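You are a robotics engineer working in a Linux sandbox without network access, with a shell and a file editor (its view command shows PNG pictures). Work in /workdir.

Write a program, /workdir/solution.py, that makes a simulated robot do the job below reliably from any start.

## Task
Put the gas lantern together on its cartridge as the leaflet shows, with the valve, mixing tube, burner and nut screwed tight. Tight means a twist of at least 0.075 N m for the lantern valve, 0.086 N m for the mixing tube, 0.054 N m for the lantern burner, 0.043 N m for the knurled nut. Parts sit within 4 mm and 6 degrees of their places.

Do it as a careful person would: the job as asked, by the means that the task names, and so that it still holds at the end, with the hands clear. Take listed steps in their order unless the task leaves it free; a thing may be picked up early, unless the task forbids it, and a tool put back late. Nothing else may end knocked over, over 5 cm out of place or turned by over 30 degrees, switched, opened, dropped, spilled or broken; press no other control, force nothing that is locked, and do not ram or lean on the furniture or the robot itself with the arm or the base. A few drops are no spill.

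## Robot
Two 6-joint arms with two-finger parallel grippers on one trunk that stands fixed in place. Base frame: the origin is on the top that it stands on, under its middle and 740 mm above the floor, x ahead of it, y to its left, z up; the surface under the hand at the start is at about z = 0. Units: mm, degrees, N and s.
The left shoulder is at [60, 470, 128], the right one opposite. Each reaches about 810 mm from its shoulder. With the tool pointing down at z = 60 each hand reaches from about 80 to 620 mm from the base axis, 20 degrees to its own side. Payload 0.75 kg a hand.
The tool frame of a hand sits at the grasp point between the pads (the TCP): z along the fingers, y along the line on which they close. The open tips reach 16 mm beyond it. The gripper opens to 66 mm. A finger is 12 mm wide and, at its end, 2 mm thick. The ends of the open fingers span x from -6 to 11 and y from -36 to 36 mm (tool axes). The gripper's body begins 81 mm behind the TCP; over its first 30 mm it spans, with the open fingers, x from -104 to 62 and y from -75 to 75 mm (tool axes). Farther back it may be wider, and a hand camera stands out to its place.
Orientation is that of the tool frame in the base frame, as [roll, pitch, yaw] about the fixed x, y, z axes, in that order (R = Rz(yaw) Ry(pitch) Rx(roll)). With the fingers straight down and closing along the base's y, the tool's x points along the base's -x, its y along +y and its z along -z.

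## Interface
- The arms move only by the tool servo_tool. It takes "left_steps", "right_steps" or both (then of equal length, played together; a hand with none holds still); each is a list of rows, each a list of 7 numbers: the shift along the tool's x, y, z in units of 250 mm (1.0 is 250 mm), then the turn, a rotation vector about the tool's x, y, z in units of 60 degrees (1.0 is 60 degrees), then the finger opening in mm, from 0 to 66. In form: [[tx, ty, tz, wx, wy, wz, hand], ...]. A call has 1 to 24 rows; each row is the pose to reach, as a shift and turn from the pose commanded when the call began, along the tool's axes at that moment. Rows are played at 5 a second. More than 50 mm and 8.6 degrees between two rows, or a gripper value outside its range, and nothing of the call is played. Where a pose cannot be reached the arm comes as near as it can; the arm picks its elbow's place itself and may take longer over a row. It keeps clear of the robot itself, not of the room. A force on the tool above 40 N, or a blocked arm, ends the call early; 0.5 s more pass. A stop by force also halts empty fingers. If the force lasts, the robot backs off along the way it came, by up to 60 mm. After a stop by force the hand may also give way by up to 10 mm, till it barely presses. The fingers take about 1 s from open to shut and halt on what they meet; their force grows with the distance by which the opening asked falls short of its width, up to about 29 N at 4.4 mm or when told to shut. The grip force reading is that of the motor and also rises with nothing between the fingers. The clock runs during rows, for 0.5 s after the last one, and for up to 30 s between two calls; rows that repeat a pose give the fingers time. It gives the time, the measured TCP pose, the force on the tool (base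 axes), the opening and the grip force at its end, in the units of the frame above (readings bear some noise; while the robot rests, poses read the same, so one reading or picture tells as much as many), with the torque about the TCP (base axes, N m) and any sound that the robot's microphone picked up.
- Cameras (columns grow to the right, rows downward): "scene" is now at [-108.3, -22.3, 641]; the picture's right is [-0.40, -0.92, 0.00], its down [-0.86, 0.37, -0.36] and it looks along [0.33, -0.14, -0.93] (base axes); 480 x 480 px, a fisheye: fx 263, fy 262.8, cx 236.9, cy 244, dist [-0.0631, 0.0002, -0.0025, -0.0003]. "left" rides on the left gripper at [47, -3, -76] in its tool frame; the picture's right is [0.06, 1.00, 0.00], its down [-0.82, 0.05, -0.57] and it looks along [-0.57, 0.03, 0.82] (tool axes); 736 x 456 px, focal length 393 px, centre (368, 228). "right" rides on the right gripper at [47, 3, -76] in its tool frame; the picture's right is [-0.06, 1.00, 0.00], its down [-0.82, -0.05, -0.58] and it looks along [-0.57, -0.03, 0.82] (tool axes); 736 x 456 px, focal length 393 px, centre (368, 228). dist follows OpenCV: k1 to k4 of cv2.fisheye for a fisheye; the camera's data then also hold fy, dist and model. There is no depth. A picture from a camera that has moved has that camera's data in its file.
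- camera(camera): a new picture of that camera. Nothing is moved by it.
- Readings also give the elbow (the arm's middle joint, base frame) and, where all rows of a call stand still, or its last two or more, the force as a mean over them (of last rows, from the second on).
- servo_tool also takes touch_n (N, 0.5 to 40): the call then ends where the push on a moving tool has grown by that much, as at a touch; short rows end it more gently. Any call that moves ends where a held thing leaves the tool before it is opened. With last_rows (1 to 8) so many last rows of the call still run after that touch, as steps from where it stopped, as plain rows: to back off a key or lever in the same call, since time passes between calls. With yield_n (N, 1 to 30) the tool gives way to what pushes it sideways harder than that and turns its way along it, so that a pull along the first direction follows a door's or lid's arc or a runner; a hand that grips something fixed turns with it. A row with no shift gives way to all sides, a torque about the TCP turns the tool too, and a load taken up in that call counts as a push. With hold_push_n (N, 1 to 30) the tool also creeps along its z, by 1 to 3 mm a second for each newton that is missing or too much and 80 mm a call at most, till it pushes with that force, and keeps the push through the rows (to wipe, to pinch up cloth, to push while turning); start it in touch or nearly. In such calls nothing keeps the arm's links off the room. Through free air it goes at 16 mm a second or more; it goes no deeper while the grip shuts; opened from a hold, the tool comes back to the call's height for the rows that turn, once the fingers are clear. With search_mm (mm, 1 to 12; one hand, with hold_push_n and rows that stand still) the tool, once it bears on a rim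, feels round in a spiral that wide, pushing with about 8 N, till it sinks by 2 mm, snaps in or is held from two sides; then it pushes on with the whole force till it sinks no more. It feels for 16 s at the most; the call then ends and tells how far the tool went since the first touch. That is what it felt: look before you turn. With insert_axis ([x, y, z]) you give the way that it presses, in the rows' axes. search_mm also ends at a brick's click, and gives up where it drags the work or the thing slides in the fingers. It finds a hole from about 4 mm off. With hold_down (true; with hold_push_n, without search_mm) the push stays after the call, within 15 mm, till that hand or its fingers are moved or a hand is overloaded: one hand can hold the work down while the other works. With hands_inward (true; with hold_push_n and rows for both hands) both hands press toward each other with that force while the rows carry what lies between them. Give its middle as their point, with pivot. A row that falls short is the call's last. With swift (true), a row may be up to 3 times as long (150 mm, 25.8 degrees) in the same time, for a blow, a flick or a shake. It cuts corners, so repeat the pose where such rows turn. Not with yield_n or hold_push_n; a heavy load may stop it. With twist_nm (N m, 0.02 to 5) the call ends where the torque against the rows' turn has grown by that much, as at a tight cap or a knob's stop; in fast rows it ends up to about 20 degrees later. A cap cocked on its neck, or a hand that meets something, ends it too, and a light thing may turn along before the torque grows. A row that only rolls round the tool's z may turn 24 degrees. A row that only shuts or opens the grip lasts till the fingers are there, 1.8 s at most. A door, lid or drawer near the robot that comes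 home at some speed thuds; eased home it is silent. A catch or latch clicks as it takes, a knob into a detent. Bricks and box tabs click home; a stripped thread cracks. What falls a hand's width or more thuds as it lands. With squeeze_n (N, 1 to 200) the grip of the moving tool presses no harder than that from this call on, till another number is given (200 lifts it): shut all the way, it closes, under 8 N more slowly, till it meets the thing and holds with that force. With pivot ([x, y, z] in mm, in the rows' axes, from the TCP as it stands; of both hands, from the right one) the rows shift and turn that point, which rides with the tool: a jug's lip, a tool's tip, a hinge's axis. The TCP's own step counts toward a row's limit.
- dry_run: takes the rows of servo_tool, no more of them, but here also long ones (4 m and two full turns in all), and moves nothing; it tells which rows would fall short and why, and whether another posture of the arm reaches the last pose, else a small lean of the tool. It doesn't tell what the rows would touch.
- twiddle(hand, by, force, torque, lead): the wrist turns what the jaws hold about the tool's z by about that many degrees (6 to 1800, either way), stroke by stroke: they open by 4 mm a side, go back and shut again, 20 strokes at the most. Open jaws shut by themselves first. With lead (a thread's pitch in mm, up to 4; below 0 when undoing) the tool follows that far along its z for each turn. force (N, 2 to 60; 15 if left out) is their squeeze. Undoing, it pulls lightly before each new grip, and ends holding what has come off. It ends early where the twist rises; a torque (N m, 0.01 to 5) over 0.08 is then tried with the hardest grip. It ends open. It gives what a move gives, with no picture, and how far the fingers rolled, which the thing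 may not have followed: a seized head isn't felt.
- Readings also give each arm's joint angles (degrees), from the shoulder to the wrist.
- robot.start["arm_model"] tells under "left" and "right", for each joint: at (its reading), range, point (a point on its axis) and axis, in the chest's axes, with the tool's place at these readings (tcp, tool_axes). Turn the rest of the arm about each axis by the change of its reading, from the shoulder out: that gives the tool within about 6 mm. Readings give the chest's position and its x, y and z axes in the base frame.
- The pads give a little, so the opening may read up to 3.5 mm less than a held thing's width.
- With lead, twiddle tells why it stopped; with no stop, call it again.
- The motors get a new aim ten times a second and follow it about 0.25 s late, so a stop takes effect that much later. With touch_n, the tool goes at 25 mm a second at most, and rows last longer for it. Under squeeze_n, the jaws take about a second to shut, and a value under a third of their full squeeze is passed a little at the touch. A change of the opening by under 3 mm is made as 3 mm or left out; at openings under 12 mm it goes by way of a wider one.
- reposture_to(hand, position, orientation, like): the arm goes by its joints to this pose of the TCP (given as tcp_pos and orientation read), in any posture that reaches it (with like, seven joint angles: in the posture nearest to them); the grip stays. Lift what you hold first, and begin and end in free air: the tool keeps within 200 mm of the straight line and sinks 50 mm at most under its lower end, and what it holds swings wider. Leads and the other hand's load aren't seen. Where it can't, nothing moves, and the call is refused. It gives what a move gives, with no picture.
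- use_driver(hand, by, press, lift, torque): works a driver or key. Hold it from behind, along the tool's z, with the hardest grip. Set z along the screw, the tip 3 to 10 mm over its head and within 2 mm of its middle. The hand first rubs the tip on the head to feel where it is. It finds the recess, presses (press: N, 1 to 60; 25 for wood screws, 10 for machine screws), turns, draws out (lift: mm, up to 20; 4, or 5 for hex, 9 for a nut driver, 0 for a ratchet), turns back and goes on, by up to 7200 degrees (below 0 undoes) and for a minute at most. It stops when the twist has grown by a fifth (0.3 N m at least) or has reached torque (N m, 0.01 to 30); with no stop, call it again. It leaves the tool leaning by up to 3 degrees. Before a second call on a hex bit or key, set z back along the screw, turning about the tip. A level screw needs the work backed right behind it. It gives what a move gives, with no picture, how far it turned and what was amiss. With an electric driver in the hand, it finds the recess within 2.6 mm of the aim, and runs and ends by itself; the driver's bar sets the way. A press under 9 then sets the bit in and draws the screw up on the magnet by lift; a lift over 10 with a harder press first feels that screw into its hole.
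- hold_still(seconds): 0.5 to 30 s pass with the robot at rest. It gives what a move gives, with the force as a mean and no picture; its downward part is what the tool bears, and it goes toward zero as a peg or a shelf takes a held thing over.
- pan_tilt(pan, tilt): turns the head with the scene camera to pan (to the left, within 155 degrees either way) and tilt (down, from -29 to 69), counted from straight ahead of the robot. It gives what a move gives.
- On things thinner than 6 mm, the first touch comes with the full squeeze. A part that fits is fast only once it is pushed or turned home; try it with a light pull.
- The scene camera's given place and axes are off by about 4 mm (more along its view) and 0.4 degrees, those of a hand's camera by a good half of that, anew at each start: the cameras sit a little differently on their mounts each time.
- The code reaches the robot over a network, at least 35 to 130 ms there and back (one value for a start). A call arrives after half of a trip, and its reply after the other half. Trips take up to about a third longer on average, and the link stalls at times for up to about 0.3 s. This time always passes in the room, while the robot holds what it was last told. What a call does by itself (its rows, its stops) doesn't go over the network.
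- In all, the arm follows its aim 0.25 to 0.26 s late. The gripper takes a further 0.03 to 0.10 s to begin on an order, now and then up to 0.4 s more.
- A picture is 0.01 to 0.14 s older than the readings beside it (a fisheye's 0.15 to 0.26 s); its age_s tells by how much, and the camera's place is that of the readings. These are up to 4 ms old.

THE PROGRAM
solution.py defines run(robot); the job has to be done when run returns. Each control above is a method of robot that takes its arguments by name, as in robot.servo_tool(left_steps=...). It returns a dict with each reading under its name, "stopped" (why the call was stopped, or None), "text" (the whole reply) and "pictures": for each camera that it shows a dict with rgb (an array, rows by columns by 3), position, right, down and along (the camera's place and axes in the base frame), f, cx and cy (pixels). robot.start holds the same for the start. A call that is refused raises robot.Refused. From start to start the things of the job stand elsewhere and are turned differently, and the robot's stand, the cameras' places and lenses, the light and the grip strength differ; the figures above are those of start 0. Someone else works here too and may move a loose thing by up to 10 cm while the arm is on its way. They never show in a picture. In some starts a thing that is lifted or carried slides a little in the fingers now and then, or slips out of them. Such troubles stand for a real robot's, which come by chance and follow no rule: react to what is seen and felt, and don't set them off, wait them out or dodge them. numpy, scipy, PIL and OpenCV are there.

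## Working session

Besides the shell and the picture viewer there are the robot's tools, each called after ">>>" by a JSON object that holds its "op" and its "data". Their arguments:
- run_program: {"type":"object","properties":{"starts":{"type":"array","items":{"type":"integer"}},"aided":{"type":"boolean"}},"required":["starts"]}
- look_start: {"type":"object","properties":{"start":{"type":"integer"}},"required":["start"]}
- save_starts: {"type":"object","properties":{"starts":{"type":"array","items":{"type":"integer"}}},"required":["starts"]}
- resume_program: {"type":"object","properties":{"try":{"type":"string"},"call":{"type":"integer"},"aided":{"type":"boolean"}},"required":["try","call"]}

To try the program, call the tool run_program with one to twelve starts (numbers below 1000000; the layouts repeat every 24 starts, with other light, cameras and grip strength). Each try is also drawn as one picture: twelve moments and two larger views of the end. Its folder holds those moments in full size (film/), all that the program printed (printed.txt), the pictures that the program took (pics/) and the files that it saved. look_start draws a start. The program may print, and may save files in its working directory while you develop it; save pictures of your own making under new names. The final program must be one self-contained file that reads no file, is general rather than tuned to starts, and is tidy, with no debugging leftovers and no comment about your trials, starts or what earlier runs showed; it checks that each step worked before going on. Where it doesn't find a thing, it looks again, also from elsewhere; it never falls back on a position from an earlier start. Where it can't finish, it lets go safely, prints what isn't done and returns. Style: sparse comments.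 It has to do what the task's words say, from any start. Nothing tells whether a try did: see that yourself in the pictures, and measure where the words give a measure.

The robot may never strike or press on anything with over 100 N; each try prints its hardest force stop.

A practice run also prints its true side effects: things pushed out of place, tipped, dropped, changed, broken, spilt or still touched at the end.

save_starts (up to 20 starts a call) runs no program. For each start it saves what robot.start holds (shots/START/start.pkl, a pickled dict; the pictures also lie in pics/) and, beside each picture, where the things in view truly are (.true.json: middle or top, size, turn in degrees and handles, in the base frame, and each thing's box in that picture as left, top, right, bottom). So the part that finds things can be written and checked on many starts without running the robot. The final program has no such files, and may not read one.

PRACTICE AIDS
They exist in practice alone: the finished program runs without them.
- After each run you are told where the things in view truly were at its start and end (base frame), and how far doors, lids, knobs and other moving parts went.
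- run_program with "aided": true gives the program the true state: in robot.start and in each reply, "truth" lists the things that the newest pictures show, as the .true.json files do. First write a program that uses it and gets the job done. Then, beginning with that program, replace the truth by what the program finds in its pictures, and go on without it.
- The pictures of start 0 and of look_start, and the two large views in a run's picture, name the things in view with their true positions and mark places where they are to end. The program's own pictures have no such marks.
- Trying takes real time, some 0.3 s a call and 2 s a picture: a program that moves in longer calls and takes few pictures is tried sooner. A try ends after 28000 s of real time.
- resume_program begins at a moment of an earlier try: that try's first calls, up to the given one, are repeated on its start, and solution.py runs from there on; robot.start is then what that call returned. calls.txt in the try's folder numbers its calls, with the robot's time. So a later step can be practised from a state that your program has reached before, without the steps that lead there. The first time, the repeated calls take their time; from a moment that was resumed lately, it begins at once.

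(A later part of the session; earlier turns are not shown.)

```bash
cd /workdir && ls && wc -l src/*.py && cat src/e_job.py
```

```text
__pycache__
build.sh
dev
final.sh
lg.sh
mont.py
pics
runs
shots
solution.py
src
src_v1
src_v2
src_v3
src_v4
src_v5
src_v6
src_v7
src_v8
start0
  244 src/a_geom.py
  280 src/b_vision.py
  243 src/c_arm.py
  471 src/d_cell.py
  594 src/e_job.py
   94 src/z_debug.py
 1926 total


# ---------------------------------------------------------------- the job

class Hold:
    """The finger tips take a part at the height tips, side and past from its axis, and then read width.

    They come from above, on a slant that begins shy short of that place. A part that is upside down is then tipped
    over by the angle flip.
    """

    def __init__(self, tips, width, opening, side=0., past=0., shy=0., squeeze=200, leans=(0, 15, 30, 45), flip=0):
        self.tips, self.width, self.opening, self.side, self.past, self.shy = tips, width, opening, side, past, shy
        self.squeeze, self.leans, self.flip = squeeze, np.radians(leans), flip * DEG

    def tool(self, stance, heading, lean):
        R, corner = hand_axes(heading, lean), 7.5 if lean >= 0 else -1.7
        x, depth = corner * abs(np.sin(lean)), np.clip(abs(lean) / DEG - 55, 0, 24) / 8
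        height = (self.tips if abs(lean) < 120 * DEG else 5.5) + (corner - x) * np.sin(lean)
        place = height * UP + self.past * np.sign(lean) * toward(heading)
        return stance @ pose(place + R @ [-x, self.side, depth - 16], R)

    def run_up(self, part, T):
        """The shift from the tool pose T to where the open fingers are clear of the part."""
        return headroom(part, T) * UP - self.shy * unit(T[:3, 2] * [1, 1, 0])


class Step:
    """Where a part goes.

    It is centred on the part onto. Its foot has to find its way in at the heights gates, comes to lie at rest and
    ends at home, down a thread of 1 mm pitch if twist (N m) is to make it tight.
    """

    def __init__(self, onto, gates, rest, home=None, twist=0.):
        self.onto, self.gates, self.rest, self.home, self.twist = onto, gates, rest, home or rest, twist
        self.turns = self.rest - self.home


LEAFLET = {
    'valve': Step('cartridge', [95], 89.2, 86, .075),
    'jet': Step('valve', [129.5], 120.5),
    'seat': Step('valve', [141.5, 129.5], 116.3),
    'tube': Step('valve', [141.5, 129.5], 122.4, 119.2, .086),
    'burner': Step('tube', [174], 168.4, 165.2, .054),
    'mantle': Step('burner', [259], 184),
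    'guard': Step('seat', [130.5, 124.5], 118.7),
    'globe': Step('seat', [190.5, 124.8], 118.7),
    'shield': Step('burner', [259], 218.8),
    'hood': Step('burner', [259], 224.2),
    'nut': Step('burner', [259], 256, 249.3, .043),
}
UPRIGHT = {
    'valve': Hold(32.5, 14.9, 30), 'jet': Hold(10, 11.2, 26), 'seat': Hold(9.5, 1.5, 16, side=40.9),
    'tube': Hold(9, 26.6, 42), 'burner': Hold(6, 23, 40), 'mantle': Hold(10, 27.3, 42, squeeze=4),
    'guard': Hold(61, 3, 16, side=36.2, leans=(45, 55, 65)),
    'globe': Hold(77, 58.5, 66, shy=24, squeeze=20, leans=(15, 30, 45, 55, 65)),
    'shield': Hold(5.5, 20.7, 38), 'hood': Hold(15, 35, 52), 'nut': Hold(5, 25, 40),
}
STEEP = (58, 72, -58, -70)
LYING = {
    'valve': Hold(33, 14.9, 28, leans=STEEP), 'jet': Hold(10.5, 11.7, 22, leans=STEEP),
    'tube': Hold(32, 13.2, 28, leans=STEEP), 'burner': Hold(4, 23, 38, leans=STEEP),
    'mantle': Hold(9, 27.3, 42, squeeze=4, leans=STEEP),
    'guard': Hold(58, 3, 22, side=36.2, past=9, shy=38, leans=(45, 56, -45, -58)),
    'globe': Hold(80, 58.5, 66, squeeze=20, leans=STEEP), 'nut': Hold(2, 25, 38, leans=STEEP),
}
UPENDED = {
    'seat': Hold(9, 33.5, 42, side=25.2, leans=(30, -30), flip=115),
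    'mantle': Hold(9, 27.3, 42, squeeze=4, leans=(55, -35), flip=90),
    'guard': Hold(61, 3, 16, side=36.2, leans=(45, 55, 65), flip=90),
    'shield': Hold(3.5, 61.5, 66, past=-12, shy=25, leans=(55, -36), flip=115),
    'nut': Hold(9, 25, 40, leans=(55, -35), flip=100),
}
FEELERS = [0 * UP, 0 * UP, *1.7 * CIRCLE[[0, 6, 2, 8, 4, 10]], *3.2 * CIRCLE[[1, 7, 3, 9, 5, 11]]]


def hold_of(part):
    holds = LYING if part.lying else UPENDED if part.upended else UPRIGHT
    if part.name not in holds:
        raise Trouble('it lies upside down, where the fingers cannot take it')
    return holds[part.name]


def headroom(part, T):
    """How far above the tool pose T open fingers are clear of a part."""
    return max(apply(part.T, part.hull)[:, 2].max() - apply(T, 16 * UP)[2] + 8, 20)


class Job(Cell):
    def __init__(self, robot):
        super().__init__(robot)
        self.jet, self.holder = self.parts['jet'], self.parts['holder']
        self.refound = False
        self.stow_jet()

    def stow_jet(self):
        self.jet.put(self.holder, pose(4 * UP), spread(.1, .2, .3))

    def top(self):
        return max(part.foot[2] + part.shape.height for part in self.stack())

    def axis(self, part, z):
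        """The point at the height z on the axis that a part is to be centred on."""
        base = self.parts[LEAFLET[part.name].onto]
        return apply(base.T, (z - base.foot[2]) * UP)

    def over_lantern(self, part):
        return np.linalg.norm((part.foot - self.cartridge.foot)[:2]) < 22

    # ---- planning

    def best_heading(self, arm, part, stance, lean, lift, near, headings=None):
        """The best rating and heading with which the arm can hold a part at stance, and lift above it."""
        hold, radial, best = hold_of(part), arm.radial(stance[:3, 3]), (-np.inf, None)
        hull, obstacles, everything = arm.body(hold.opening), self.obstacles(part, *near), self.obstacles(part)
        hand, bend = hull[:, 2] < -30, (30 if part.lying else 16) * DEG
        for heading in radial + np.arange(-165, 166, 15) * DEG if headings is None else headings:
            T = hold.tool(stance, heading, lean)
            P, away = apply(T, hull), lift * UP if lift else hold.run_up(part, T)
            room = min(P[hand, 2].min(), *(self.room(P + k * away, obstacles) for k in (0, .5, 1)))
            rating = -3 * abs(wrap(heading_of(T) - radial)) - 6 * abs(lean)
            if room < -4 * part.lying or P[:, 2].min() < -1 or min(room, 22) + rating <= best[0]:
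                continue
            ends = [arm.solve(T), arm.solve(pose(away) @ T)]
            if off_cylinders(P[hand], everything) < 3 or any(q is None for q in ends):
                continue
            spare = min(self.elbow_room(arm, q, hull, everything) for q in ends)
            strain = max(6 * abs(q[3]) + 20 * max(40 * DEG - q[2], 0) + 50 * max(bend - abs(q[4]), 0) for q in ends)
            # The robot keeps the hand's body away from the arm's own foot.
            strain += max(178 - np.linalg.norm((apply(T, -100 * UP) - arm.shoulder)[:2]), 0)
            if spare > 0:
                best = max(best, (min(room, spare, 22) + rating - strain - 15 * (ends[0][4] * ends[1][4] < 0), heading))
        return best

    def plan(self, part, onward=True):
        """The arm that is to take a part, its lean, and its headings at the part and onward at the lantern; or None."""
        step, best = LEAFLET[part.name], (-np.inf, None)
        on_holder = part is self.jet and part.middle[2] > 11
        near = self.stack() if part.parent is self.cartridge else [self.holder] if on_holder else []
        leans = hold_of(part).leans
        if part.lying and not onward:
            # The guard can only be entered at an end, so it is then taken at its foot.
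            steep = np.radians([90, -90, 115, -115, 65, -65])
            leans = np.pi * np.sign(leans) - leans if part.name == 'guard' else steep
        for arm, lean in product(self.arms, leans):
            headings, there = None, (0, None)
            if part.lying:
                headings = np.pi * (lean < 0) + np.radians([0] if part is self.jet else [0, 14, -14])
            elif part is self.jet:
                headings = bearing(part.T[:, 0]) + np.arange(6) * np.pi / 3
            if onward:
                there = self.best_heading(arm, part, pose(self.axis(part, step.home)), lean,
                                          self.top() - step.home + 16, self.stack())
            if there[0] + 22 > best[0]:
                here = self.best_heading(arm, part, part.stance, lean, None, near, headings)
                rating = here[0] + there[0] - 3 * part.tried.count((arm, lean)) ** 2
                rating -= 8 * (lean > 0) if part.lying else 6 * (step.twist * lean > 0)
                if rating > best[0]:
                    best = (rating, (arm, lean, here[1], there[1]))
        if best[1]: log('plan', part.name, '%.1f' % best[0], best[1][0].side, np.degrees(best[1][1:3 + onward]), 'lying' * int(part.lying))  #D
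        return best[1]

    def holding(self, arm, foot, heading):
        """The tool pose that has the held part upright at foot."""
        local = arm.held.local
        up = local[:3, 2]
        side = unit(np.array([0, 1., 0]) - up[1] * up)
        R = rot(heading * UP) @ np.array([np.cross(side, up), side, up])
        return pose(foot - R @ local[:3, 3], R)

    def marks(self, view):
        """The firm parts of the lantern that a view shows best, each with its share in sight."""
        shares = [(self.in_sight(view, part), part) for part in self.stack()
                  if part is self.cartridge or part.done and part.name not in FAINT]
        return sorted((pair for pair in shares if pair[0] > .15), key=lambda pair: -pair[0])[:3]

    def vantage(self, arm, T, heading):
        """A pose beside T from which the camera shows the lantern past the load; another one after each miss."""
        now, goal, choices = arm.q, arm.solve(T), [(-np.inf, T)]
        hull, obstacles = self.hull(arm), self.obstacles()
        nods = (0, 25) if T[2, 0] < -.75 else (0,)
        for nod, distance, turn in product(nods, (25, 70, 130, 200), (0, 40, -40, 80, -80)):
            distance += arm.held.shape.radius
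            S = pose(nod * UP - distance * toward(heading + turn * DEG)) @ T @ pose(R=rot([0, nod * DEG, 0]))
            q = arm.solve(S)
            if q is None or q[4] * goal[4] < 0 or abs(q[3] - goal[3]) > 1:
                continue
            if self.clearance(arm, q, hull, obstacles) > 10:
                arm.q = q
                rating = min(sum(share for share, _ in self.marks(arm.view)), 1.3) - distance / 250 - nod / 80
                arm.q = now
                choices.append((rating, S))
        choices.sort(key=lambda choice: -choice[0])
        log('   vantage %.2f' % choices[0][0], choices[0][1][:3, 3] - T[:3, 3], arm.held.misses)  #D
        return choices[arm.held.misses % len(choices)][1]

    # ---- taking

    def watch(self, arm, part):
        """Measures a part and the lantern in a new picture; tells for each whether it was seen."""
        view, held, lantern = self.snap(arm), False, False
        if part is arm.held:
            if part.name in STEALTHY:
                self.catch_up(view, part)
            caged = part.name == 'globe' and part.foot[2] < LEAFLET['globe'].gates[0]
            self.est.loosen(part.slot, .2 * part.slack * (not caged))
            held = caged or self.track(view, part)
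        for _, mark in self.marks(view):
            lantern |= self.track(view, mark, lantern)
        if part is self.jet and part is not arm.held:
            self.catch_up(view, part)
        return held if part is arm.held else self.track(view, part), lantern

    def straddle(self, arm, part, heading, lean):
        """Brings the open fingers down around a part."""
        hold, sought = hold_of(part), self.holder if part.parent is self.holder else part
        away = hold.run_up(part, hold.tool(part.stance, heading, lean))

        def aim(shift, back=0):
            return arm.within_reach(pose(shift) @ hold.tool(part.stance, heading, lean) @ pose(-back * UP))

        self.travel(arm, aim(away, 40), hold.opening)
        self.refresh(self.confirm(arm, sought), sought)
        arm.glide(aim(away), 8)
        self.confirm(arm, sought)
        log('   hover miss', gap(arm.at(arm.q), aim(away))[:3])  #D
        if np.linalg.norm(gap(arm.at(arm.q), aim(away))[:2]) > (hold.opening - hold.width) / 6:
            arm.poise(aim(away), 14 * UP, tries=2)
        arm.glide(aim(5 * UP), 5)
        log('   down miss', gap(arm.at(arm.q), aim(5 * UP))[:3])  #D

    def confirm(self, arm, part):
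        """Measures a part that is about to be taken; gives the view."""
        view = self.snap(arm)
        if not self.track(view, part):
            self.withdraw(arm, 50)
            self.doubt(arm, part)
            raise Trouble('it is not where it was')
        return view

    def doubt(self, arm, part):
        """Has a part that was missed looked for again."""
        if part.parent is self.cartridge:
            self.inspect(arm, part)
        else:
            part.lose()

    def close_on(self, arm, part, heading, lean):
        hold = arm.hold = hold_of(part)
        T = hold.tool(part.stance, heading, lean)
        for tolerance in (3.5, 3.5, 3.5, 4.5, 4.5, np.inf):
            arm.poise(T, 14 * UP)
            arm.sink(arm.above(T))
            arm.ease()
            if abs(arm.above(T)) < tolerance:
                arm.grip(0, 7, squeeze_n=hold.squeeze)
                if abs(arm.above(T)) < tolerance + 1:
                    break
                log('   regrip', arm.above(T))  #D
                arm.grip(hold.opening)
        log('   closed', gap(arm.at(arm.q), T)[:3], 'width', arm.width)  #D
        if abs(arm.width - hold.width) > 2.5:
            arm.grip(hold.opening)
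            self.withdraw(arm, headroom(part, T) + 20)
            self.doubt(arm, part)
            raise Trouble('the fingers did not get hold of it')
        on_corners = part is self.jet and arm.width > 12
        held = inv(arm.tool.T) @ part.stance @ pose(R=rot((heading + on_corners * 30 * DEG) * UP))
        if part.upended:
            held = held @ pose(part.shape.height * UP, rot([np.pi, 0, 0]))
        held[1, 3] = -hold.side
        part.put(arm.tool, held, .6 * spread(1, 1, 1, 1))
        self.est.loosen(part.slot, .7 * part.slack)
        part.found, arm.held, arm.grasp = True, part, arm.width

    def take(self, part):
        """Picks a part up; gives the arm that holds it."""
        plan = self.plan(part, onward=part.tilt < 120 * DEG)
        if part.lying and (plan is None or part.tried.count(plan[:2]) > 1):
            plan = self.plan(part, onward=False) or plan
        if not plan:
            raise Trouble('no arm can take it to the lantern')
        arm, lean, heading, arm.heading = plan
        part.tried.append((arm, lean))
        flip = hold_of(part).flip or (part.tilt - np.pi / 2) * (part.tilt > 120 * DEG)
        self.straddle(arm, part, heading, lean)
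        self.close_on(arm, part, heading, lean)
        T = arm.at(arm.q)
        arm.laying = self.tipped(arm, T, flip) if flip or self.over_lantern(part) else T
        if self.over_lantern(part):
            self.lift_off(arm)
        else:
            arm.glide(raised(T, 13))
            arm.glide(arm.within_reach(raised(T, 13) @ pose(-25 * UP)))
        self.track(self.snap(arm), part)
        log('held', part.local[:3, 3], np.degrees(np.arcsin(part.local[:2, 2])), 'width', arm.width, tru(part.name))  #D
        checkpoint(self, part.name + '_held')  #D
        if arm.heading is None:
            self.lay_out(arm)
            raise Trouble('it had fallen awkwardly and was laid down elsewhere')
        return arm

    def withdraw(self, arm, distance):
        arm.glide(arm.within_reach(arm.at(arm.q) @ pose(-distance * UP)))

    def lift_off(self, arm):
        """Raises a load above the lantern."""
        arm.glide(arm.within_reach(raised(arm.at(arm.q), max(self.top() + 12 - arm.held.foot[2], 1))))

    def tipped(self, arm, T, angle):
        """The tool pose T, tipped by angle and brought to the height at which the load meets the table."""
        T = min((T @ pose(R=rot([0, a, 0])) for a in (angle, -angle)), key=lambda S: S[2, 2])
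        return raised(T, -min(apply(T, self.hull(arm))[:, 2].min(), apply(T, arm.body(arm.width))[:, 2].min() - 5))

    def handy(self, part, T):
        """Tells whether a held part could be taken to the lantern if it were left at T."""
        held, part.parent, part.rest = (part.parent, part.rest), None, T
        handy = part.lying and part.name not in LYING or self.plan(part) is not None
        part.parent, part.rest = held
        return handy

    def free_places(self, arm):
        """Tool poses that set a load down in the open; the best have its top toward the arm."""
        obstacles, hull, was, places = self.obstacles(), self.hull(arm), arm.laying @ arm.held.local, []
        origin = apply(was, arm.held.shape.height / 2 * UP) * [1, 1, 0]
        spots = [arm.shoulder * [1, 1, 0] + reach * toward(radial * DEG)
                 for reach, radial in product((360, 320, 400, 460, 270), range(-110, 111, 10))]
        for spot, turn in product([spot for spot in spots if self.inland(spot) > 10] + [origin], range(0, 360, 30)):
            yaw = arm.radial(spot) + turn * DEG
            T = pose(spot, rot((yaw - bearing(was[:, 2])) * UP)) @ pose(-origin) @ arm.laying
            room = self.room(apply(T, hull), obstacles)
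            if room > 5 and all(q is not None and q[2] < 140 * DEG and self.elbow_room(arm, q, hull, obstacles) > 0
                                for q in (arm.solve(T), arm.solve(raised(T, 30)))):
                places.append((min(room, 45) + min(self.inland(spot), 70) / 3 - abs(turn - 190) / 5, T))
        return [T for _, T in sorted(places, key=lambda place: -place[0])]

    def lay_out(self, arm):
        """Sets a load down on the table, where it can well be taken again."""
        part, places = arm.held, self.free_places(arm)
        if not places:
            raise Trouble('there is no room to lay it down')
        T = next((T for T in places[:40] if self.handy(part, T @ part.local)), places[len(part.tried) % len(places)])
        log('   lay_out', len(places), [i for i, S in enumerate(places) if S is T], T[:3, 3], T[:3, 2], arm.solve(T) / DEG)  #D
        self.travel(arm, arm.within_reach(raised(T, 20) @ pose(-25 * UP)))
        arm.glide(raised(T, 20))
        arm.glide(raised(T, 5), 4)
        arm.poise(T, 14 * UP, tries=2)
        arm.sink(arm.above(T), 1)
        self.leave(arm)
        part.lose()

    # ---- placing

    def lower(self, arm, part):
        """Brings the held part down the lantern's axis till it rests."""
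        step, shift = LEAFLET[part.name], FEELERS[0]

        def aim(z):
            return self.holding(arm, self.axis(part, z) + shift, arm.heading)

        self.travel(arm, self.vantage(arm, arm.within_reach(aim(self.top() + 14)), arm.heading))
        held, lantern = self.watch(arm, part)
        show(self, arm, 'vantage %s %s' % (held, lantern))  #D
        if not (held or part.name in FAINT):
            part.misses += 1
            raise Trouble('it is not seen in the hand')
        if not (lantern or self.refound):
            self.cartridge.lose()
            self.refound = True
            raise Trouble('the lantern is not where it was')
        self.lift_off(arm)
        arm.glide(arm.within_reach(aim(self.top() + 11)))
        for gate in step.gates:
            through = max(gate - 4.5, (gate + step.rest) / 2)
            if part.foot[2] > gate + 16:
                arm.glide(aim(gate + 6), 6)
            for shift in FEELERS:
                self.watch(arm, part)
                arm.poise(aim(gate), part.local[:3, 3])
                arm.sink(part.foot[2] - max(gate - 7.5, step.rest), 1)
                show(self, arm, 'gate')  #D
                if abs(arm.width - arm.grasp) > 2:
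                    raise Trouble('it was wrenched in the fingers')
                if part.foot[2] < through:
                    break
                arm.glide(aim(gate + 5))
            else:
                raise Trouble('it does not go on')
        if not (self.watch(arm, part)[0] or part.name in FAINT) or part.foot[2] > through + 1:
            raise Trouble('it slid in the fingers')
        if part.foot[2] > step.rest + 12:
            shift = FEELERS[0]
            arm.glide(aim(step.rest + 6), 6)
            arm.poise(aim(step.rest), part.local[:3, 3], tries=1)
        arm.sink(max(part.foot[2] - step.rest, 0), 2.5)
        part.turned, self.refound = 0., False
        show(self, arm, 'rests')  #D

    def release(self, arm, z=None):
        """Opens the fingers on the part, which then counts to the lantern, at the height z if that is known."""
        part = arm.held
        T, arm.held = inv(self.cartridge.T) @ part.T, None
        foot = (z or T[2, 3]) * UP if np.hypot(*T[:2, 3]) < 22 else T[:3, 3]
        play = 1.2 if part.name in FAINT else .3
        part.put(self.cartridge, pose(foot, rot(bearing(T[:, 0]) * UP)), spread(play, 1.5, .6))
        self.est.loosen(self.cartridge.slot, spread(.7))
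        arm.ease(fully=True)
        arm.grip(arm.hold.opening)

    def leave(self, arm):
        clear = min(arm.held.shape.height - arm.hold.tips, 50) + 22
        self.release(arm)
        self.withdraw(arm, clear)

    def stroke(self, arm, part):
        """Turns the held part on; tells whether it got 'tight', 'slips' at the thread's end, or is still 'free'."""
        step = LEAFLET[part.name]
        pace = (9 if part.turned < step.turns - 1.4 else 4) * DEG
        # Under a harder push the fingers would creep down the short nut onto the hood.
        push = 2.5 if part.name == 'nut' and part.turned > 1 else 6
        arm.sink(0, push)
        while arm.rolled < 147 * DEG and arm.roll(150 * DEG - arm.rolled, pace, twist_nm=.06):
            # Pressing keeps the cartridge from turning along.
            arm.sink(0, 14)
            firm, twists = arm.roll(13 * DEG, DEG, twist_nm=max(1.25 * step.twist, .06)), []
            arm.sink(0, 14)
            for _ in range(3):
                arm.roll(1.2 * DEG)
                twists.append(arm.twist())
            show(self, arm, 'twists %s %s lag %.2f' % (firm, np.array(twists) * 1e3, (arm.aim - arm.q)[5] / DEG))  #D
            if firm and max(twists) > step.twist + .025:
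                return 'tight'
            if np.mean(twists) > .065:
                return 'slips'
            arm.ease()
            arm.sink(0, push)
        show(self, arm, 'stroke lag %.2f' % ((arm.aim - arm.q)[5] / DEG))  #D
        return 'free'

    def screw(self, arm, part):
        """Turns a part that rests on its thread clockwise till it is tight; gives the arm that did it."""
        step, results = LEAFLET[part.name], []
        if arm.held and not (np.abs(part.local[:2, 2]).max() < 1.5 * DEG and abs(part.local[0, 3]) < 2):
            self.leave(arm)
        if not arm.held:
            _, heading, arm = max(((*self.best_heading(arm, part, part.stance, 0, 6, self.stack()), arm)
                                   for arm in self.arms), key=lambda choice: choice[0])
            if heading is None:
                raise Trouble('no arm can turn it')
            self.straddle(arm, part, heading, 0)
            self.close_on(arm, part, heading, 0)
        while True:
            begin, z = arm.rolled, part.foot[2]
            try:
                results.append(self.stroke(arm, part))
            finally:
                turns = (arm.rolled - begin) / (2 * np.pi)
                part.turned += turns
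                self.release(arm, max(z - turns, step.home))
            # A stop before the thread's end has to be met again with a new grip.
            needed = 1 if part.turned > step.turns - .8 else 2
            tight = results[-needed:] == ['tight'] * needed or results.count('slips') == 3
            log('   turned %.2f of %.1f' % (part.turned, step.turns), results[-1])  #D
            if tight or len(results) > step.turns + 6:
                break
            arm.roll(-168 * DEG - arm.rolled)
            self.watch(arm, part)
            log('   now at', part.local[:3, 3], tru(part.name), tru('cartridge'))  #D
            self.close_on(arm, part, heading_of(arm.at(arm.q)), 0)
        self.withdraw(arm, min(part.shape.height - arm.hold.tips, 50) + 22)
        if not tight:
            raise Trouble('it does not get tight')
        return arm

    def sits(self, part, top):
        """Tells whether a part is known to be on the lantern's axis, between its home and the height top."""
        T = part.local
        return (part.parent is self.cartridge and LEAFLET[part.name].home - 2.6 < T[2, 3] < top + 2.6
                and np.hypot(*T[:2, 3]) < 3.2 and T[2, 2] > np.cos(4 * DEG))

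    def inspect(self, arm, part):
        """Looks at a part on the lantern, from other sides too if need be; tells whether it is home."""
        step, seen = LEAFLET[part.name], False
        for spins in (None, (0, 25, -25), (45, 25), (-45, -25)):
            distance = 165 + self.top() - part.middle[2] + part.shape.radius / 2
            if spins is None or self.face(arm, part.middle, distance, spins, (15, 30, 45, 60)):
                if self.watch(arm, part)[0]:
                    seen = True
                    log('inspect', part.local[:3, 3] - step.home * UP, np.degrees(part.local[:2, 2]), tru(part.name), tru('cartridge'))  #D
                    if self.sits(part, step.home):
                        return True
        if not seen:
            part.lose()
        return False

    # ---- the whole

    def search(self, needed):
        """Looks for all parts that are not known, if one of them is needed now or has hardly been looked for."""
        missing = [part for part in self.parts.values() if not part.found and part.parent is None
                   and not (part is self.holder and self.jet.done)]
        if not any(part in needed or part.searches < 2 for part in missing):
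            return
        for arm in self.arms:
            self.park(arm)
        self.overview(missing)
        for arm in self.arms:
            if not arm.calibrated:
                self.calibrate(arm)
        self.survey([part for part in missing if part.name != 'globe'])
        self.survey([part for part in missing if part.name == 'globe'])
        for part in missing:
            part.searches += 1
        if self.jet in missing and not self.jet.found and self.jet.searches > 1:
            # It may have dropped back into its holder.
            self.stow_jet()
        state(self)  #D

    def mount(self, part):
        step = LEAFLET[part.name]
        self.search([self.cartridge, part, part.parent])
        if not self.cartridge.found:
            raise Trouble('the cartridge was not found')
        if not (self.holder if part.parent is self.holder else part).found:
            raise Trouble('it was not found')
        arm = next((arm for arm in self.arms if arm.held), None)
        if self.sits(part, step.rest):
            arm = part.tried[-1][0]
        else:
            arm = arm or self.take(part)
            self.lower(arm, part)
            if not step.twist:
                self.leave(arm)
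        if step.twist:
            arm = self.screw(arm, part)
        if not self.inspect(arm, part):
            raise Trouble('it does not sit right')
        part.done = True

    def recover(self, afresh):
        """Frees the hands after a step has failed; a load that is still held is laid down if afresh."""
        for arm in self.arms:
            part = arm.held
            if part is None:
                continue
            over = self.over_lantern(part)
            if arm.width > max(arm.grasp - 5, arm.grasp / 2):
                arm.grasp = arm.width
                if over:
                    self.lift_off(arm)
                if afresh or arm.heading is None:
                    self.lay_out(arm)
                continue
            self.leave(arm)
            if over:
                part.put(self.cartridge, pose(LEAFLET[part.name].rest * UP), spread(.5, 1.5, .6))
                self.inspect(arm, part)
            else:
                part.lose()

    def assemble(self, part):
        """Mounts a part, trying again after each trouble."""
        for attempt in range(10):
            try:
                if attempt:
                    self.recover(attempt % 3 == 0 and part is not self.jet)
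                self.mount(part)
                checkpoint(self, part.name)  #D
                return
            except Trouble as trouble:
                print('%s: %s' % (part.name, trouble))
                trouble_seen(self, part.name, trouble)  #D

    def finish(self):
        """Lets go of what is still held and takes the hands away."""
        for _ in range(3):
            try:
                self.recover(True)
                for arm in self.arms:
                    self.park(arm)
                return
            except Trouble as trouble:
                print('clearing up: %s' % trouble)

    def work(self):
        for name in LEAFLET:
            if not self.parts[name].done:
                self.assemble(self.parts[name])
            if not self.parts[name].done:
                break
        self.finish()
        left = [name for name in LEAFLET if not self.parts[name].done]
        print('Not done: ' + ', '.join(left) if left else 'The lantern is put together.')
```

```bash
cd /workdir && cat src/c_arm.py && cat dev/turns2.py && cat lg.sh && cat src/z_debug.py
```

```text
# ---------------------------------------------------------------- arms

SHOULDER, ROLL = np.eye(6)[[1, 5]]
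STIFFNESS = 2e5  # of the shoulder, N mm a radian


class Trouble(Exception):
    """A step did not work."""


def hand_axes(heading, lean=0.):
    """Fingers down, the camera looking toward heading; lean tips the fingers that way."""
    return rot(heading * UP) @ rot([0, -lean, 0]) @ np.diag([-1, 1, -1.])


def heading_of(T):
    return bearing(T[:, 1]) - np.pi / 2


class Arm:
    """One arm. Joint angles are as read; poses are true ones, as far as the filter knows them."""
    JOINTS = [0, 1, 3, 4, 5, 6]

    def __init__(self, robot, est, side):
        self.robot, self.est, self.side = robot, est, side
        model, chest = robot.start['arm_model'][side], np.array(robot.start['chest position'])
        self.zero = np.radians(model['at'])[self.JOINTS]
        self.points = np.array(model['point'])[self.JOINTS] + chest
        self.axes = unit(np.array(model['axis'])[self.JOINTS])
        self.home = pose(model['tcp'] + chest, squared(model['tool_axes']))
        self.low, self.high = np.radians(model['range'])[self.JOINTS].T + np.array([[2 * DEG], [-2 * DEG]])
        self.low[2] = 19 * DEG
        self.shoulder, self.sense = self.points[1], np.sign(self.axes[0, 2])
        self.base = Frame(est, sigma=np.array([6, 2, 1, .1 * DEG, .2 * DEG, 0]))
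        self.slot = est.claim()
        est.forget(self.slot, np.array([.6, .6, .6, 1.5, 2.5, 3]) * DEG)
        self.tool = Frame(est, self)
        self.held = self.hold = self.grasp = self.laying = self.heading = self.view = None
        self.parked = self.calibrated = False
        self.read(robot.start)
        self.aim, self.opening = self.q + self.friction(self.q)[0], min(self.width, 66.)
        mount = inv(self.chain(self.q)[0]) @ View(robot.start['pictures'][side]).given
        self.eye = Frame(est, self.tool, mount, spread(2, 2.5, .25, .25))

    def chain(self, q):
        """The nominal tool pose, and a point and the direction of each joint's axis."""
        R, t, P, A = np.eye(3), np.zeros(3), np.zeros((6, 3)), np.zeros((6, 3))
        for j in range(6):
            P[j], A[j] = R @ self.points[j] + t, R @ self.axes[j]
            R = R @ rot(self.axes[j] * (q[j] - self.zero[j]))
            t = P[j] - R @ self.points[j]
        return pose(t, R) @ self.home, P, A

    def slopes(self, q):
        T, P, A = self.chain(q)
        return T, np.c_[np.cross(A, T[:3, 3] - P), A].T

    def locate(self):
        B, J = self.base.locate()
        T, P, A = self.chain(self.q + self.est.x[self.slot])
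        A = A @ B[:3, :3].T
        J[:, self.slot] = np.c_[np.cross(apply(B, P), A), A].T
        return B @ T, J

    def at(self, q):
        return self.base.local @ self.chain(q + self.est.x[self.slot])[0]

    def above(self, T):
        return self.at(self.q)[2, 3] - T[2, 3]

    def solve(self, T, seed=None):
        """The joint angles that put the tool at T, or None."""
        T, offsets = inv(self.base.local) @ T, self.est.x[self.slot]
        if seed is None:
            waist = self.radial(T[:3, 3] - 200 * T[:3, 2])
            seed = np.r_[self.sense * waist, np.radians([10, 80, 0, 90]), self.sense * wrap(waist - heading_of(T))]
        q = seed.copy()
        for _ in range(14):
            now, J = self.slopes(q + offsets)
            miss = gap(T, now)
            if np.abs(miss * [1, 1, 1, 300, 300, 300]).max() < .02:
                return q
            step = np.linalg.lstsq(J, miss, rcond=None)[0]
            q = np.clip(q + step / max(1, np.abs(step).max() / .5), self.low, self.high)
        return None

    def within_reach(self, T):
        """T, with the tool leaning outward about its finger tips if the arm needs that."""
        tips = apply(T, 16 * UP)
        for lean in range(0, 40, 2):
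            leaning = pose(tips, rot(lean * DEG * toward(self.radial(tips) - np.pi / 2))) @ pose(-tips) @ T
            q = self.solve(leaning)
            if q is not None and q[2] > self.low[2] + DEG:
                return leaning
        raise Trouble('out of reach')

    def radial(self, point):
        return bearing(point - self.shoulder)

    def read(self, reply):
        """Takes in a reply; the tool's pose sharpens the rounded joint angles."""
        self.reply, self.width = reply, reply[self.side + '_gripper_width']
        roll, pitch, yaw = np.radians(reply[self.side + '_orientation'])
        told = pose(reply[self.side + '_tcp_pos'], rot([0, 0, yaw]) @ rot([0, pitch, 0]) @ rot([roll, 0, 0]))
        q = np.radians(reply[self.side + '_joint angles'])[self.JOINTS]
        T, J = self.slopes(q)
        weight = 1 / spread(.1, .1, .04, .04)
        self.q = q + np.linalg.lstsq(np.vstack([J * weight[:, None], np.eye(6) / (.035 * DEG)]),
                                     np.r_[gap(told, T) * weight, np.zeros(6)], rcond=None)[0]
        self.est.forget(self.tool.slot, spread(.12, .15, .035, .035))

    def friction(self, q):
        """Middle and half width of the band by which each joint trails its command."""
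        reach = np.linalg.norm((self.chain(q)[1][4] - self.shoulder)[:2])
        return (np.array([0, .45 - .0037 * reach, -.38, 0, 0, 0]) * DEG,
                np.array([.08, .22 + .0019 * reach, .17, .13, .06, .12]) * DEG)

    def play(self, steps, aim, **options):
        """Plays rows that end at aim; tells why they were cut short, if they were."""
        try:
            self.read(self.robot.servo_tool(**{self.side + '_steps': steps}, **options))
        except self.robot.Refused as refusal:
            raise Trouble(refusal)
        stopped = self.reply['stopped'] or ('out of reach' if 'out of reach' in self.reply['text'] else None)
        self.aim = self.q.copy() if stopped else aim
        return stopped

    def send(self, aims, opening=None, **options):
        """Commands the joints along aims."""
        if opening is not None:
            self.opening = float(np.clip(opening, 0, 66))
        rows = []
        for a, b in zip([self.aim] + list(aims), aims):
            rates = np.array([self.slopes(q)[1] @ (b - a) for q in np.linspace(a, b, 5)])
            n = int(max(np.linalg.norm(rates[:, :3], axis=1).max() / 38, np.abs(b - a)[:5].max() / (5 * DEG),
                        np.linalg.norm(rates[:, 3:], axis=1).max() / (7 * DEG))) + 1
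            rows += [a + (b - a) * (k + 1) / n for k in range(n)]
        for k in range(0, len(rows), 24):
            back = inv(self.chain(self.aim)[0])
            steps = [gap(back @ self.chain(q)[0], np.eye(4)) for q in rows[k:k + 24]]
            steps = [[*(d[:3] / 250).tolist(), *(d[3:] / (60 * DEG)).tolist(), self.opening] for d in steps]
            stopped = self.play(steps, rows[k:k + 24][-1], **options)
            if stopped:
                raise Trouble(stopped)

    def follow(self, path, opening=None):
        """Leads the joints along path, commanding ahead of their friction."""
        begin = last = self.q
        aims = []
        for q in path:
            middle, half = self.friction(q)
            side = np.sign(q - last) * (np.abs(q - last) > .04 * DEG)
            if not aims:
                aims.append(last + self.friction(last)[0] + side * half)
            aims.append(q + middle + side * half)
            begin, last = last, q
        self.send(aims + aims[-1:], opening)
        miss = (self.q - last) * (np.abs(last - begin) > .3 * DEG)
        self.aim = self.aim + miss * np.clip(np.abs(miss) / DEG, .25, 1)

    def glide(self, T, step=12.):
        """Goes straight to T."""
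        start, path = self.at(self.q), [self.q]
        d = gap(T, start)
        n = int(max(np.linalg.norm(d[:3]) / step, np.linalg.norm(d[3:]) / (6 * DEG))) + 1
        for k in range(n):
            S = moved(start, d * (k + 1) / n)
            q = self.solve(S, path[-1])
            path.append(self.solve(self.within_reach(S), path[-1]) if q is None and k < n - 1 else q)
            if path[-1] is None:
                raise Trouble('out of reach')
        self.follow(path[1:])

    def poise(self, T, point, tries=4):
        """Gets ready to come down to T by the shoulder alone; a fading shake frees the other joints of friction."""
        goal = self.solve(T, self.q)
        if goal is None:
            raise Trouble('out of reach')
        # A nearly straight elbow follows its aim only loosely.
        loose = np.clip(55 * DEG / goal[2], 1, 1.6) ** 2
        J = self.slopes(goal)[1]
        hover, (middle, half) = goal + SHOULDER * 4 * loose / J[2, 1], self.friction(goal)
        shake = np.array([.35, 0, .6, -.6 * np.sign(J[:2, 0] @ J[:2, 3]), -.7 * np.sign(J[:2, 2] @ J[:2, 4]), .4])
        for _ in range(tries):
            off = hover[1] - self.q[1]
            rows = [hover + middle + SHOULDER * np.sign(off) * half[1]] * 2 if abs(off * J[2, 1]) > 1.5 else []
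            self.send(rows + [hover + middle + k * shake * DEG for k in (1, -.85, .7, -.55, .4, -.3, .2, -.1, 0)])
            self.aim = self.aim + .8 * (self.q - hover) * [1, .4 if rows else 0, 1 / loose, 1, 1 / loose, 1]
            miss = apply(T, point) - apply(self.at(self.q + SHOULDER * (goal[1] - self.q[1])), point)
            log('   poise', miss, (self.q - hover) / DEG)  #D
            if np.linalg.norm(miss[:2]) < .5 * loose and abs((hover[1] - self.q[1]) * J[2, 1]) < 3 * loose:
                break

    def sink(self, depth, push=0., rows=4):
        """Lowers the tool by the shoulder alone; what it meets is pressed by about push (N) more."""
        lever = self.slopes(self.q)[1][2, 1]
        middle, half = self.friction(self.q)
        edge = self.q[1] + middle[1] + half[1]
        ends = np.linspace(edge, edge - (depth + push * lever ** 2 / STIFFNESS) / lever, rows)
        self.send([self.aim + SHOULDER * (end - self.aim[1]) for end in [*ends, ends[-1]]])

    def roll(self, angle, step=20 * DEG, **options):
        """Turns the hand about its own z; tells whether the twist stopped it."""
        n = int(np.ceil(abs(angle) / step))
        for k in range(0, n, 22):
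            turns = angle / n * np.arange(1, min(22, n - k) + 1)
            steps = [[0, 0, 0, 0, 0, float(turn / (60 * DEG)), self.opening] for turn in [*turns, turns[-1]]]
            stopped = self.play(steps, self.aim + ROLL * self.sense * turns[-1], **options)
            if stopped and 'torque' not in stopped:
                raise Trouble(stopped)
            if stopped:
                return True
        return False

    @property
    def rolled(self):
        return self.sense * self.q[5]

    def twist(self):
        """The torque with which the hand turns clockwise."""
        return -self.chain(self.q)[0][:3, 2] @ self.robot.hold_still(seconds=.8)[self.side + '_wrist_torque']

    def ease(self, fully=False):
        """Stops pressing; if fully, also by what the shoulder's friction would keep up."""
        middle, half = self.friction(self.q)
        self.send([self.q + middle - .8 * fully * SHOULDER * half] * 2)

    def grip(self, opening, rows=5, **options):
        self.send([self.aim] * rows, opening, **options)

    def body(self, opening=None):
        """Points that outline the fingers and the hand, in the tool frame."""
        half = (self.opening if opening is None else opening) / 2
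        fingers = [(x, s * (half + y), z) for s in (1, -1) for z, xs, y in
                   ((16, (-2, 8), 2), (-2, (-9, 12), 10), (-21, (-16, 0, 17), 19), (-45, (-24, -7, 10, 28), 26),
                    (-65, (-24, -7, 10, 28), 34)) for x in xs]
        rail = [(x, y, -81) for x in range(-36, 37, 18) for y in np.linspace(-75, 75, 9)]
        spine = [(x, y, -81) for x in (-104, -87, -70, -53, 62) for y in (-34, -17, 0, 17, 34)]
        upper = [(x, y, z) for x, y in ((-36, 75), (36, 75), (0, 75), (-104, 34), (-104, 0), (62, 34), (62, 0))
                 for y in {y, -y} for z in (-115, -150)]
        return np.array(fingers + rail + spine + upper + [(47, y, -68) for y in (-18, 0, 18)] + [(0, 0, -200)], float)
import re,sys,glob
for d in sorted(glob.glob('/workdir/runs/04[7]_*')+glob.glob('/workdir/runs/052_*')+[x for a in sys.argv[1:] for x in glob.glob('/workdir/runs/%s_*'%a)]):
    out=[];seq=[];turned=None
    for l in open(d+'/log.txt'):
        m=re.search(r'turned ([\d.]+) of ([\d.]+) (\w+)',l)
        if m: turned=float(m[1]); res=m[3]; continue
        m=re.search(r'(now at|inspect).*?T\(.*? y(-?[\d.]+) t\d+ @(\d+)\) T\(.*? y(-?[\d.]+) ',l)
        if m and turned is not None:
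            seq.append((turned,float(m[2]),float(m[4]),int(m[3])==int(l[1:l.index(']')]))); turned=None
        m=re.search(r'CHECKPOINT (valve|tube|burner|nut)$',l.strip())
        if m and seq:
            lags=[((b[1]-b[2]-a[1]+a[2]+(b[0]-a[0])*360)+180)%360-180 for a,b in zip(seq,seq[1:])]
            out.append('%s %.2f(%.2f) %s'%(m[1][0],seq[-1][0],seq[-1][0]-sum(lags)/360,' '.join('%d'%x for x in lags if abs(x)>7)+('' if all(s[3] for s in seq) else '?')));seq=[]
    print(d.split('/')[-1],' | '.join(out))
#!/bin/bash
# lg.sh run_start [from-pattern] [exclude] [width]
d=/workdir/runs/${1/_/_start}
sed -n "/${2:-.}/,\$p" $d/log.txt | sed 's/  */ /g; s/\[ /[/g; s/\.0,/,/g; s/\.0\]/]/g; s/; the commanded pose.*//' | grep -v -E -- "${3:-fit|->|poise|travel| off |CHECK|STATE$|now at}" | cut -c1-${4:-190}


# ================================================================ debug only
import pickle, time, os
np.set_printoptions(suppress=True, precision=2, linewidth=220)
NAMES={'cartridge':'gas cartridge','valve':'lantern valve','holder':'jet holder','seat':'globe seat','tube':'mixing tube','burner':'lantern burner','mantle':'mesh mantle','guard':'wire guard','globe':'glass globe','shield':'heat shield','hood':'lantern hood','nut':'knurled nut','jet':'gas jet'}
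LOGF=open('log.txt','w')
def log(*a):
    print('[%d]'%Spy.n,*a,file=LOGF,flush=True)
POSEF=open('poses.txt','w')
class Spy:
    side='left'; n=0; pic=0; truth={}
    def __init__(s,r): s.r=r; s.start=r.start; s.Refused=r.Refused; s.take(r.start)
    def take(s,out):
        for t in out.get('truth') or []: Spy.truth[t['name']]=dict(t,call=Spy.n)
    def __getattr__(s,k):
        f=getattr(s.r,k)
        def call(**kw):
            out=f(**kw); Spy.n+=1; s.take(out)
            if k=='camera': Spy.pic+=1
            else:
                side='right' if 'right_steps' in kw else 'left' if 'left_steps' in kw else Spy.side; Spy.side=side
                import sys
                print(Spy.n,side[0],'<'.join(sys._getframe(i).f_code.co_name for i in (2,3,4)),out[side+'_tcp_pos'],out[side+'_orientation'],'F',out[side+'_ft_force'],'w',out[side+'_gripper_width'],file=POSEF,flush=True)
                extra=[l for l in out['text'].split('\n') if l and (l.split(':')[0] not in out or 'reach' in l or 'sound' in l.split(':')[0])]
                if extra or out.get('stopped'): log('   REPLY',k,(out.get('stopped') or '')[:90],[e[:200] for e in extra])
            return out
        return call
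def tru(name):
    t=Spy.truth.get(NAMES[name]); return t and 'T(%s z%s y%s t%s @%s)'%(t['centre'][:2],t['foot_top_z'],t['yaw'],t['tilt'],t['call'])
_snap=Cell.snap; _best=Cell.best_fit; _absorb=Filter.absorb
CUR={}
def flush():
    if CUR: cv2.imwrite('v%03d.jpg'%CUR['n'],CUR['im'][...,::-1],[cv2.IMWRITE_JPEG_QUALITY,75]); CUR.clear()
def snap(self,arm):
    flush(); return _snap(self,arm)
def best_fit(self,view,shape,guesses,others=(),**kw):
    t0=time.process_time(); fit=_best(self,view,shape,guesses,others,**kw); name=next((n for n,s in SHAPES.items() if s is shape),'fingers')
    if view.size[0]<400: return fit
    if not CUR: CUR.update(n=Spy.n,im=cv2.resize(np.clip(view.rgb*1.3,0,255).astype(np.uint8),None,fx=2,fy=2,interpolation=cv2.INTER_CUBIC))
    if fit:
        X,u,_,seen=view.outline(shape,fit.T,4,others)
        for x in (u[seen]+.5)*2-.5: cv2.circle(CUR['im'],(int(x[0]*8),int(x[1]*8)),7,(255,0,255) if fit.score>.4 else (0,255,255),-1,cv2.LINE_AA,3)
        fit.tag='%s score %.2f n %d share %.2f d %.0f (%.1fs)'%(name,fit.score,fit.count,fit.share,np.linalg.norm(fit.T[:3,3]),time.process_time()-t0)
        if name!='fingers': log('   fit',fit.tag)
    else: log('   fit',name,'none')
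    return fit
def absorb(self,eye,frame,fit,noise,gate=np.inf):
    T=self.relative(eye,frame)[0]; ok=_absorb(self,eye,frame,fit,noise,gate); d=gap(self.relative(eye,frame)[0],T); R=eye.T[:3,:3]
    if hasattr(frame,'name') or not ok: log('      ->',getattr(frame,'name',fit.tag),ok,'surprise %.1f'%self.surprise,'moved',R@d[:3],R@d[3:]/DEG)
    return ok
Cell.snap=snap; Cell.best_fit=best_fit; Filter.absorb=absorb
def state(c):
    if not hasattr(c,'told'):
        c.told=1
        for a in c.arms:
            k=np.r_[1,1,1,[1/DEG]*3]
            log(a.side,'off',c.est.x[a.slot]/DEG,'base',c.est.x[a.base.slot]*k,'eye',c.est.x[a.eye.slot]*k)
    out=[]
    for p in c.parts.values():
        t=Spy.truth.get(NAMES[p.name])
        if p.parent is None and not p.found: out.append(p.name+' MISSING '+str(tru(p.name)))
        elif p.parent is None and t and np.linalg.norm(p.middle[:2]-t['centre'][:2])>16: out.append('%s WRONG %s %s'%(p.name,p.middle[:2],tru(p.name)))
        elif p.lying: out.append('%s LYING %s'%(p.name,p.middle[:2]))
    log('STATE',*out)
def checkpoint(c,tag):
    r=c.robot; c.robot=None
    views=[a.view for a in c.arms]; first=c.first; c.first=first and first.picture
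    for a in c.arms: a.view=None; a.robot=None; a.reply={k:v for k,v in a.reply.items() if k!='pictures'}
    class P(pickle.Pickler):
        def persistent_id(s,o):
            if isinstance(o,type) and o.__name__ in ('Cell','Job','Arm','Part','Frame','Filter','Hold'): return 'c:'+o.__name__
            for n,sh in SHAPES.items():
                if o is sh: return 's:'+n
    with open('cp_%s.pkl'%tag,'wb') as f: P(f).dump((Spy.n,c))
    log('CHECKPOINT',tag); c.robot=r; c.first=first
    for a,v in zip(c.arms,views): a.robot=r; a.view=v
def restore(data,robot):
    import io,base64,zlib
    class U(pickle.Unpickler):
        def persistent_load(s,k): return globals()[k[2:]] if k[0]=='c' else SHAPES[k[2:]]
    Spy.n,c=U(io.BytesIO(zlib.decompress(base64.b64decode(data)))).load(); c.robot=robot
    for a in c.arms: a.robot=robot
    if getattr(c,'first',None): c.first=View(c.first)
    return c
def show(c,arm,tag=''):
    r=arm.reply; s=arm.side
    f=(arm.held.foot if arm.held else arm.at(arm.q)[:3,3])-c.cartridge.foot
    log(tag,'foot',f,'lag1 %.1f'%((arm.aim-arm.q)[1]/DEG),'q6 %.1f'%(arm.q[5]/DEG),'Mz',r[s+'_wrist_torque'][2],'w',arm.width,*(['in',arm.held.local[:3,3],np.degrees(np.arcsin(arm.held.local[:2,2])),tru(arm.held.name)] if arm.held and 'vantage' in tag else []))
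def trouble_seen(c,name,trouble):
    import traceback
    log('TROUBLE',name,trouble,'<',' '.join(f.name for f in traceback.extract_tb(trouble.__traceback__)),'w',[a.width for a in c.arms])
    if Spy.truth:
        c.robot.camera(camera='scene'); log('   truth',tru(name),tru('cartridge'))
```

```bash
cd /workdir && grep -h -n "twists\|turned " runs/056_start74/printed.txt | cut -c1-220; python3 dev/turns2.py 056 | grep 056
```

```text
056_start122 v 2.98(2.99)  | t 3.03(3.03)  | b 3.04(3.03)  | n 6.06(6.05) 
056_start130 v 3.06(2.98) 25 | t 3.03(3.04)  | b 3.02(2.99) 10 | n 6.03(6.02) 
056_start131 v 2.97(2.98)  | t 3.22(3.03) 59 9 | b 3.01(3.01)  | n 6.07(6.05) 
056_start67 v 2.97(2.98)  | t 3.02(3.03)  | b 3.01(3.00)  | n 6.08(6.06) 
056_start68 v 3.00(2.97)  | t 3.02(3.02)  | b 3.00(2.99)  | n 6.06(6.06) 
056_start69 v 2.98(2.97)  | t 3.03(3.02) 9 | b 3.00(2.99)  | n 6.05(6.05) 
056_start70 v 2.98(2.99)  | t 3.02(3.02)  | b 3.01(3.01)  | n 6.06(6.05) 7
056_start71 v 2.99(2.99)  | t 3.02(3.02)  | b 3.00(2.99)  | n 6.08(6.07) 
056_start72 v 3.02(2.97) 16 | t 3.05(3.02) 12 | b 3.01(3.01)  | n 6.11(6.07) 13
056_start73 v 2.99(2.98)  | t 3.05(3.04)  | b 3.00(3.00)  | n 6.06(6.05) 
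056_start74 v 2.99(2.98)  | t 3.33(2.96) 33 93 | b 3.04(3.04)  | n 6.07(6.05) 
056_start82 v 3.13(2.98) 23 13 14 | t 3.38(3.04) 42 70 10 | b 3.02(3.00) 8 | n 6.01(6.01) 
```

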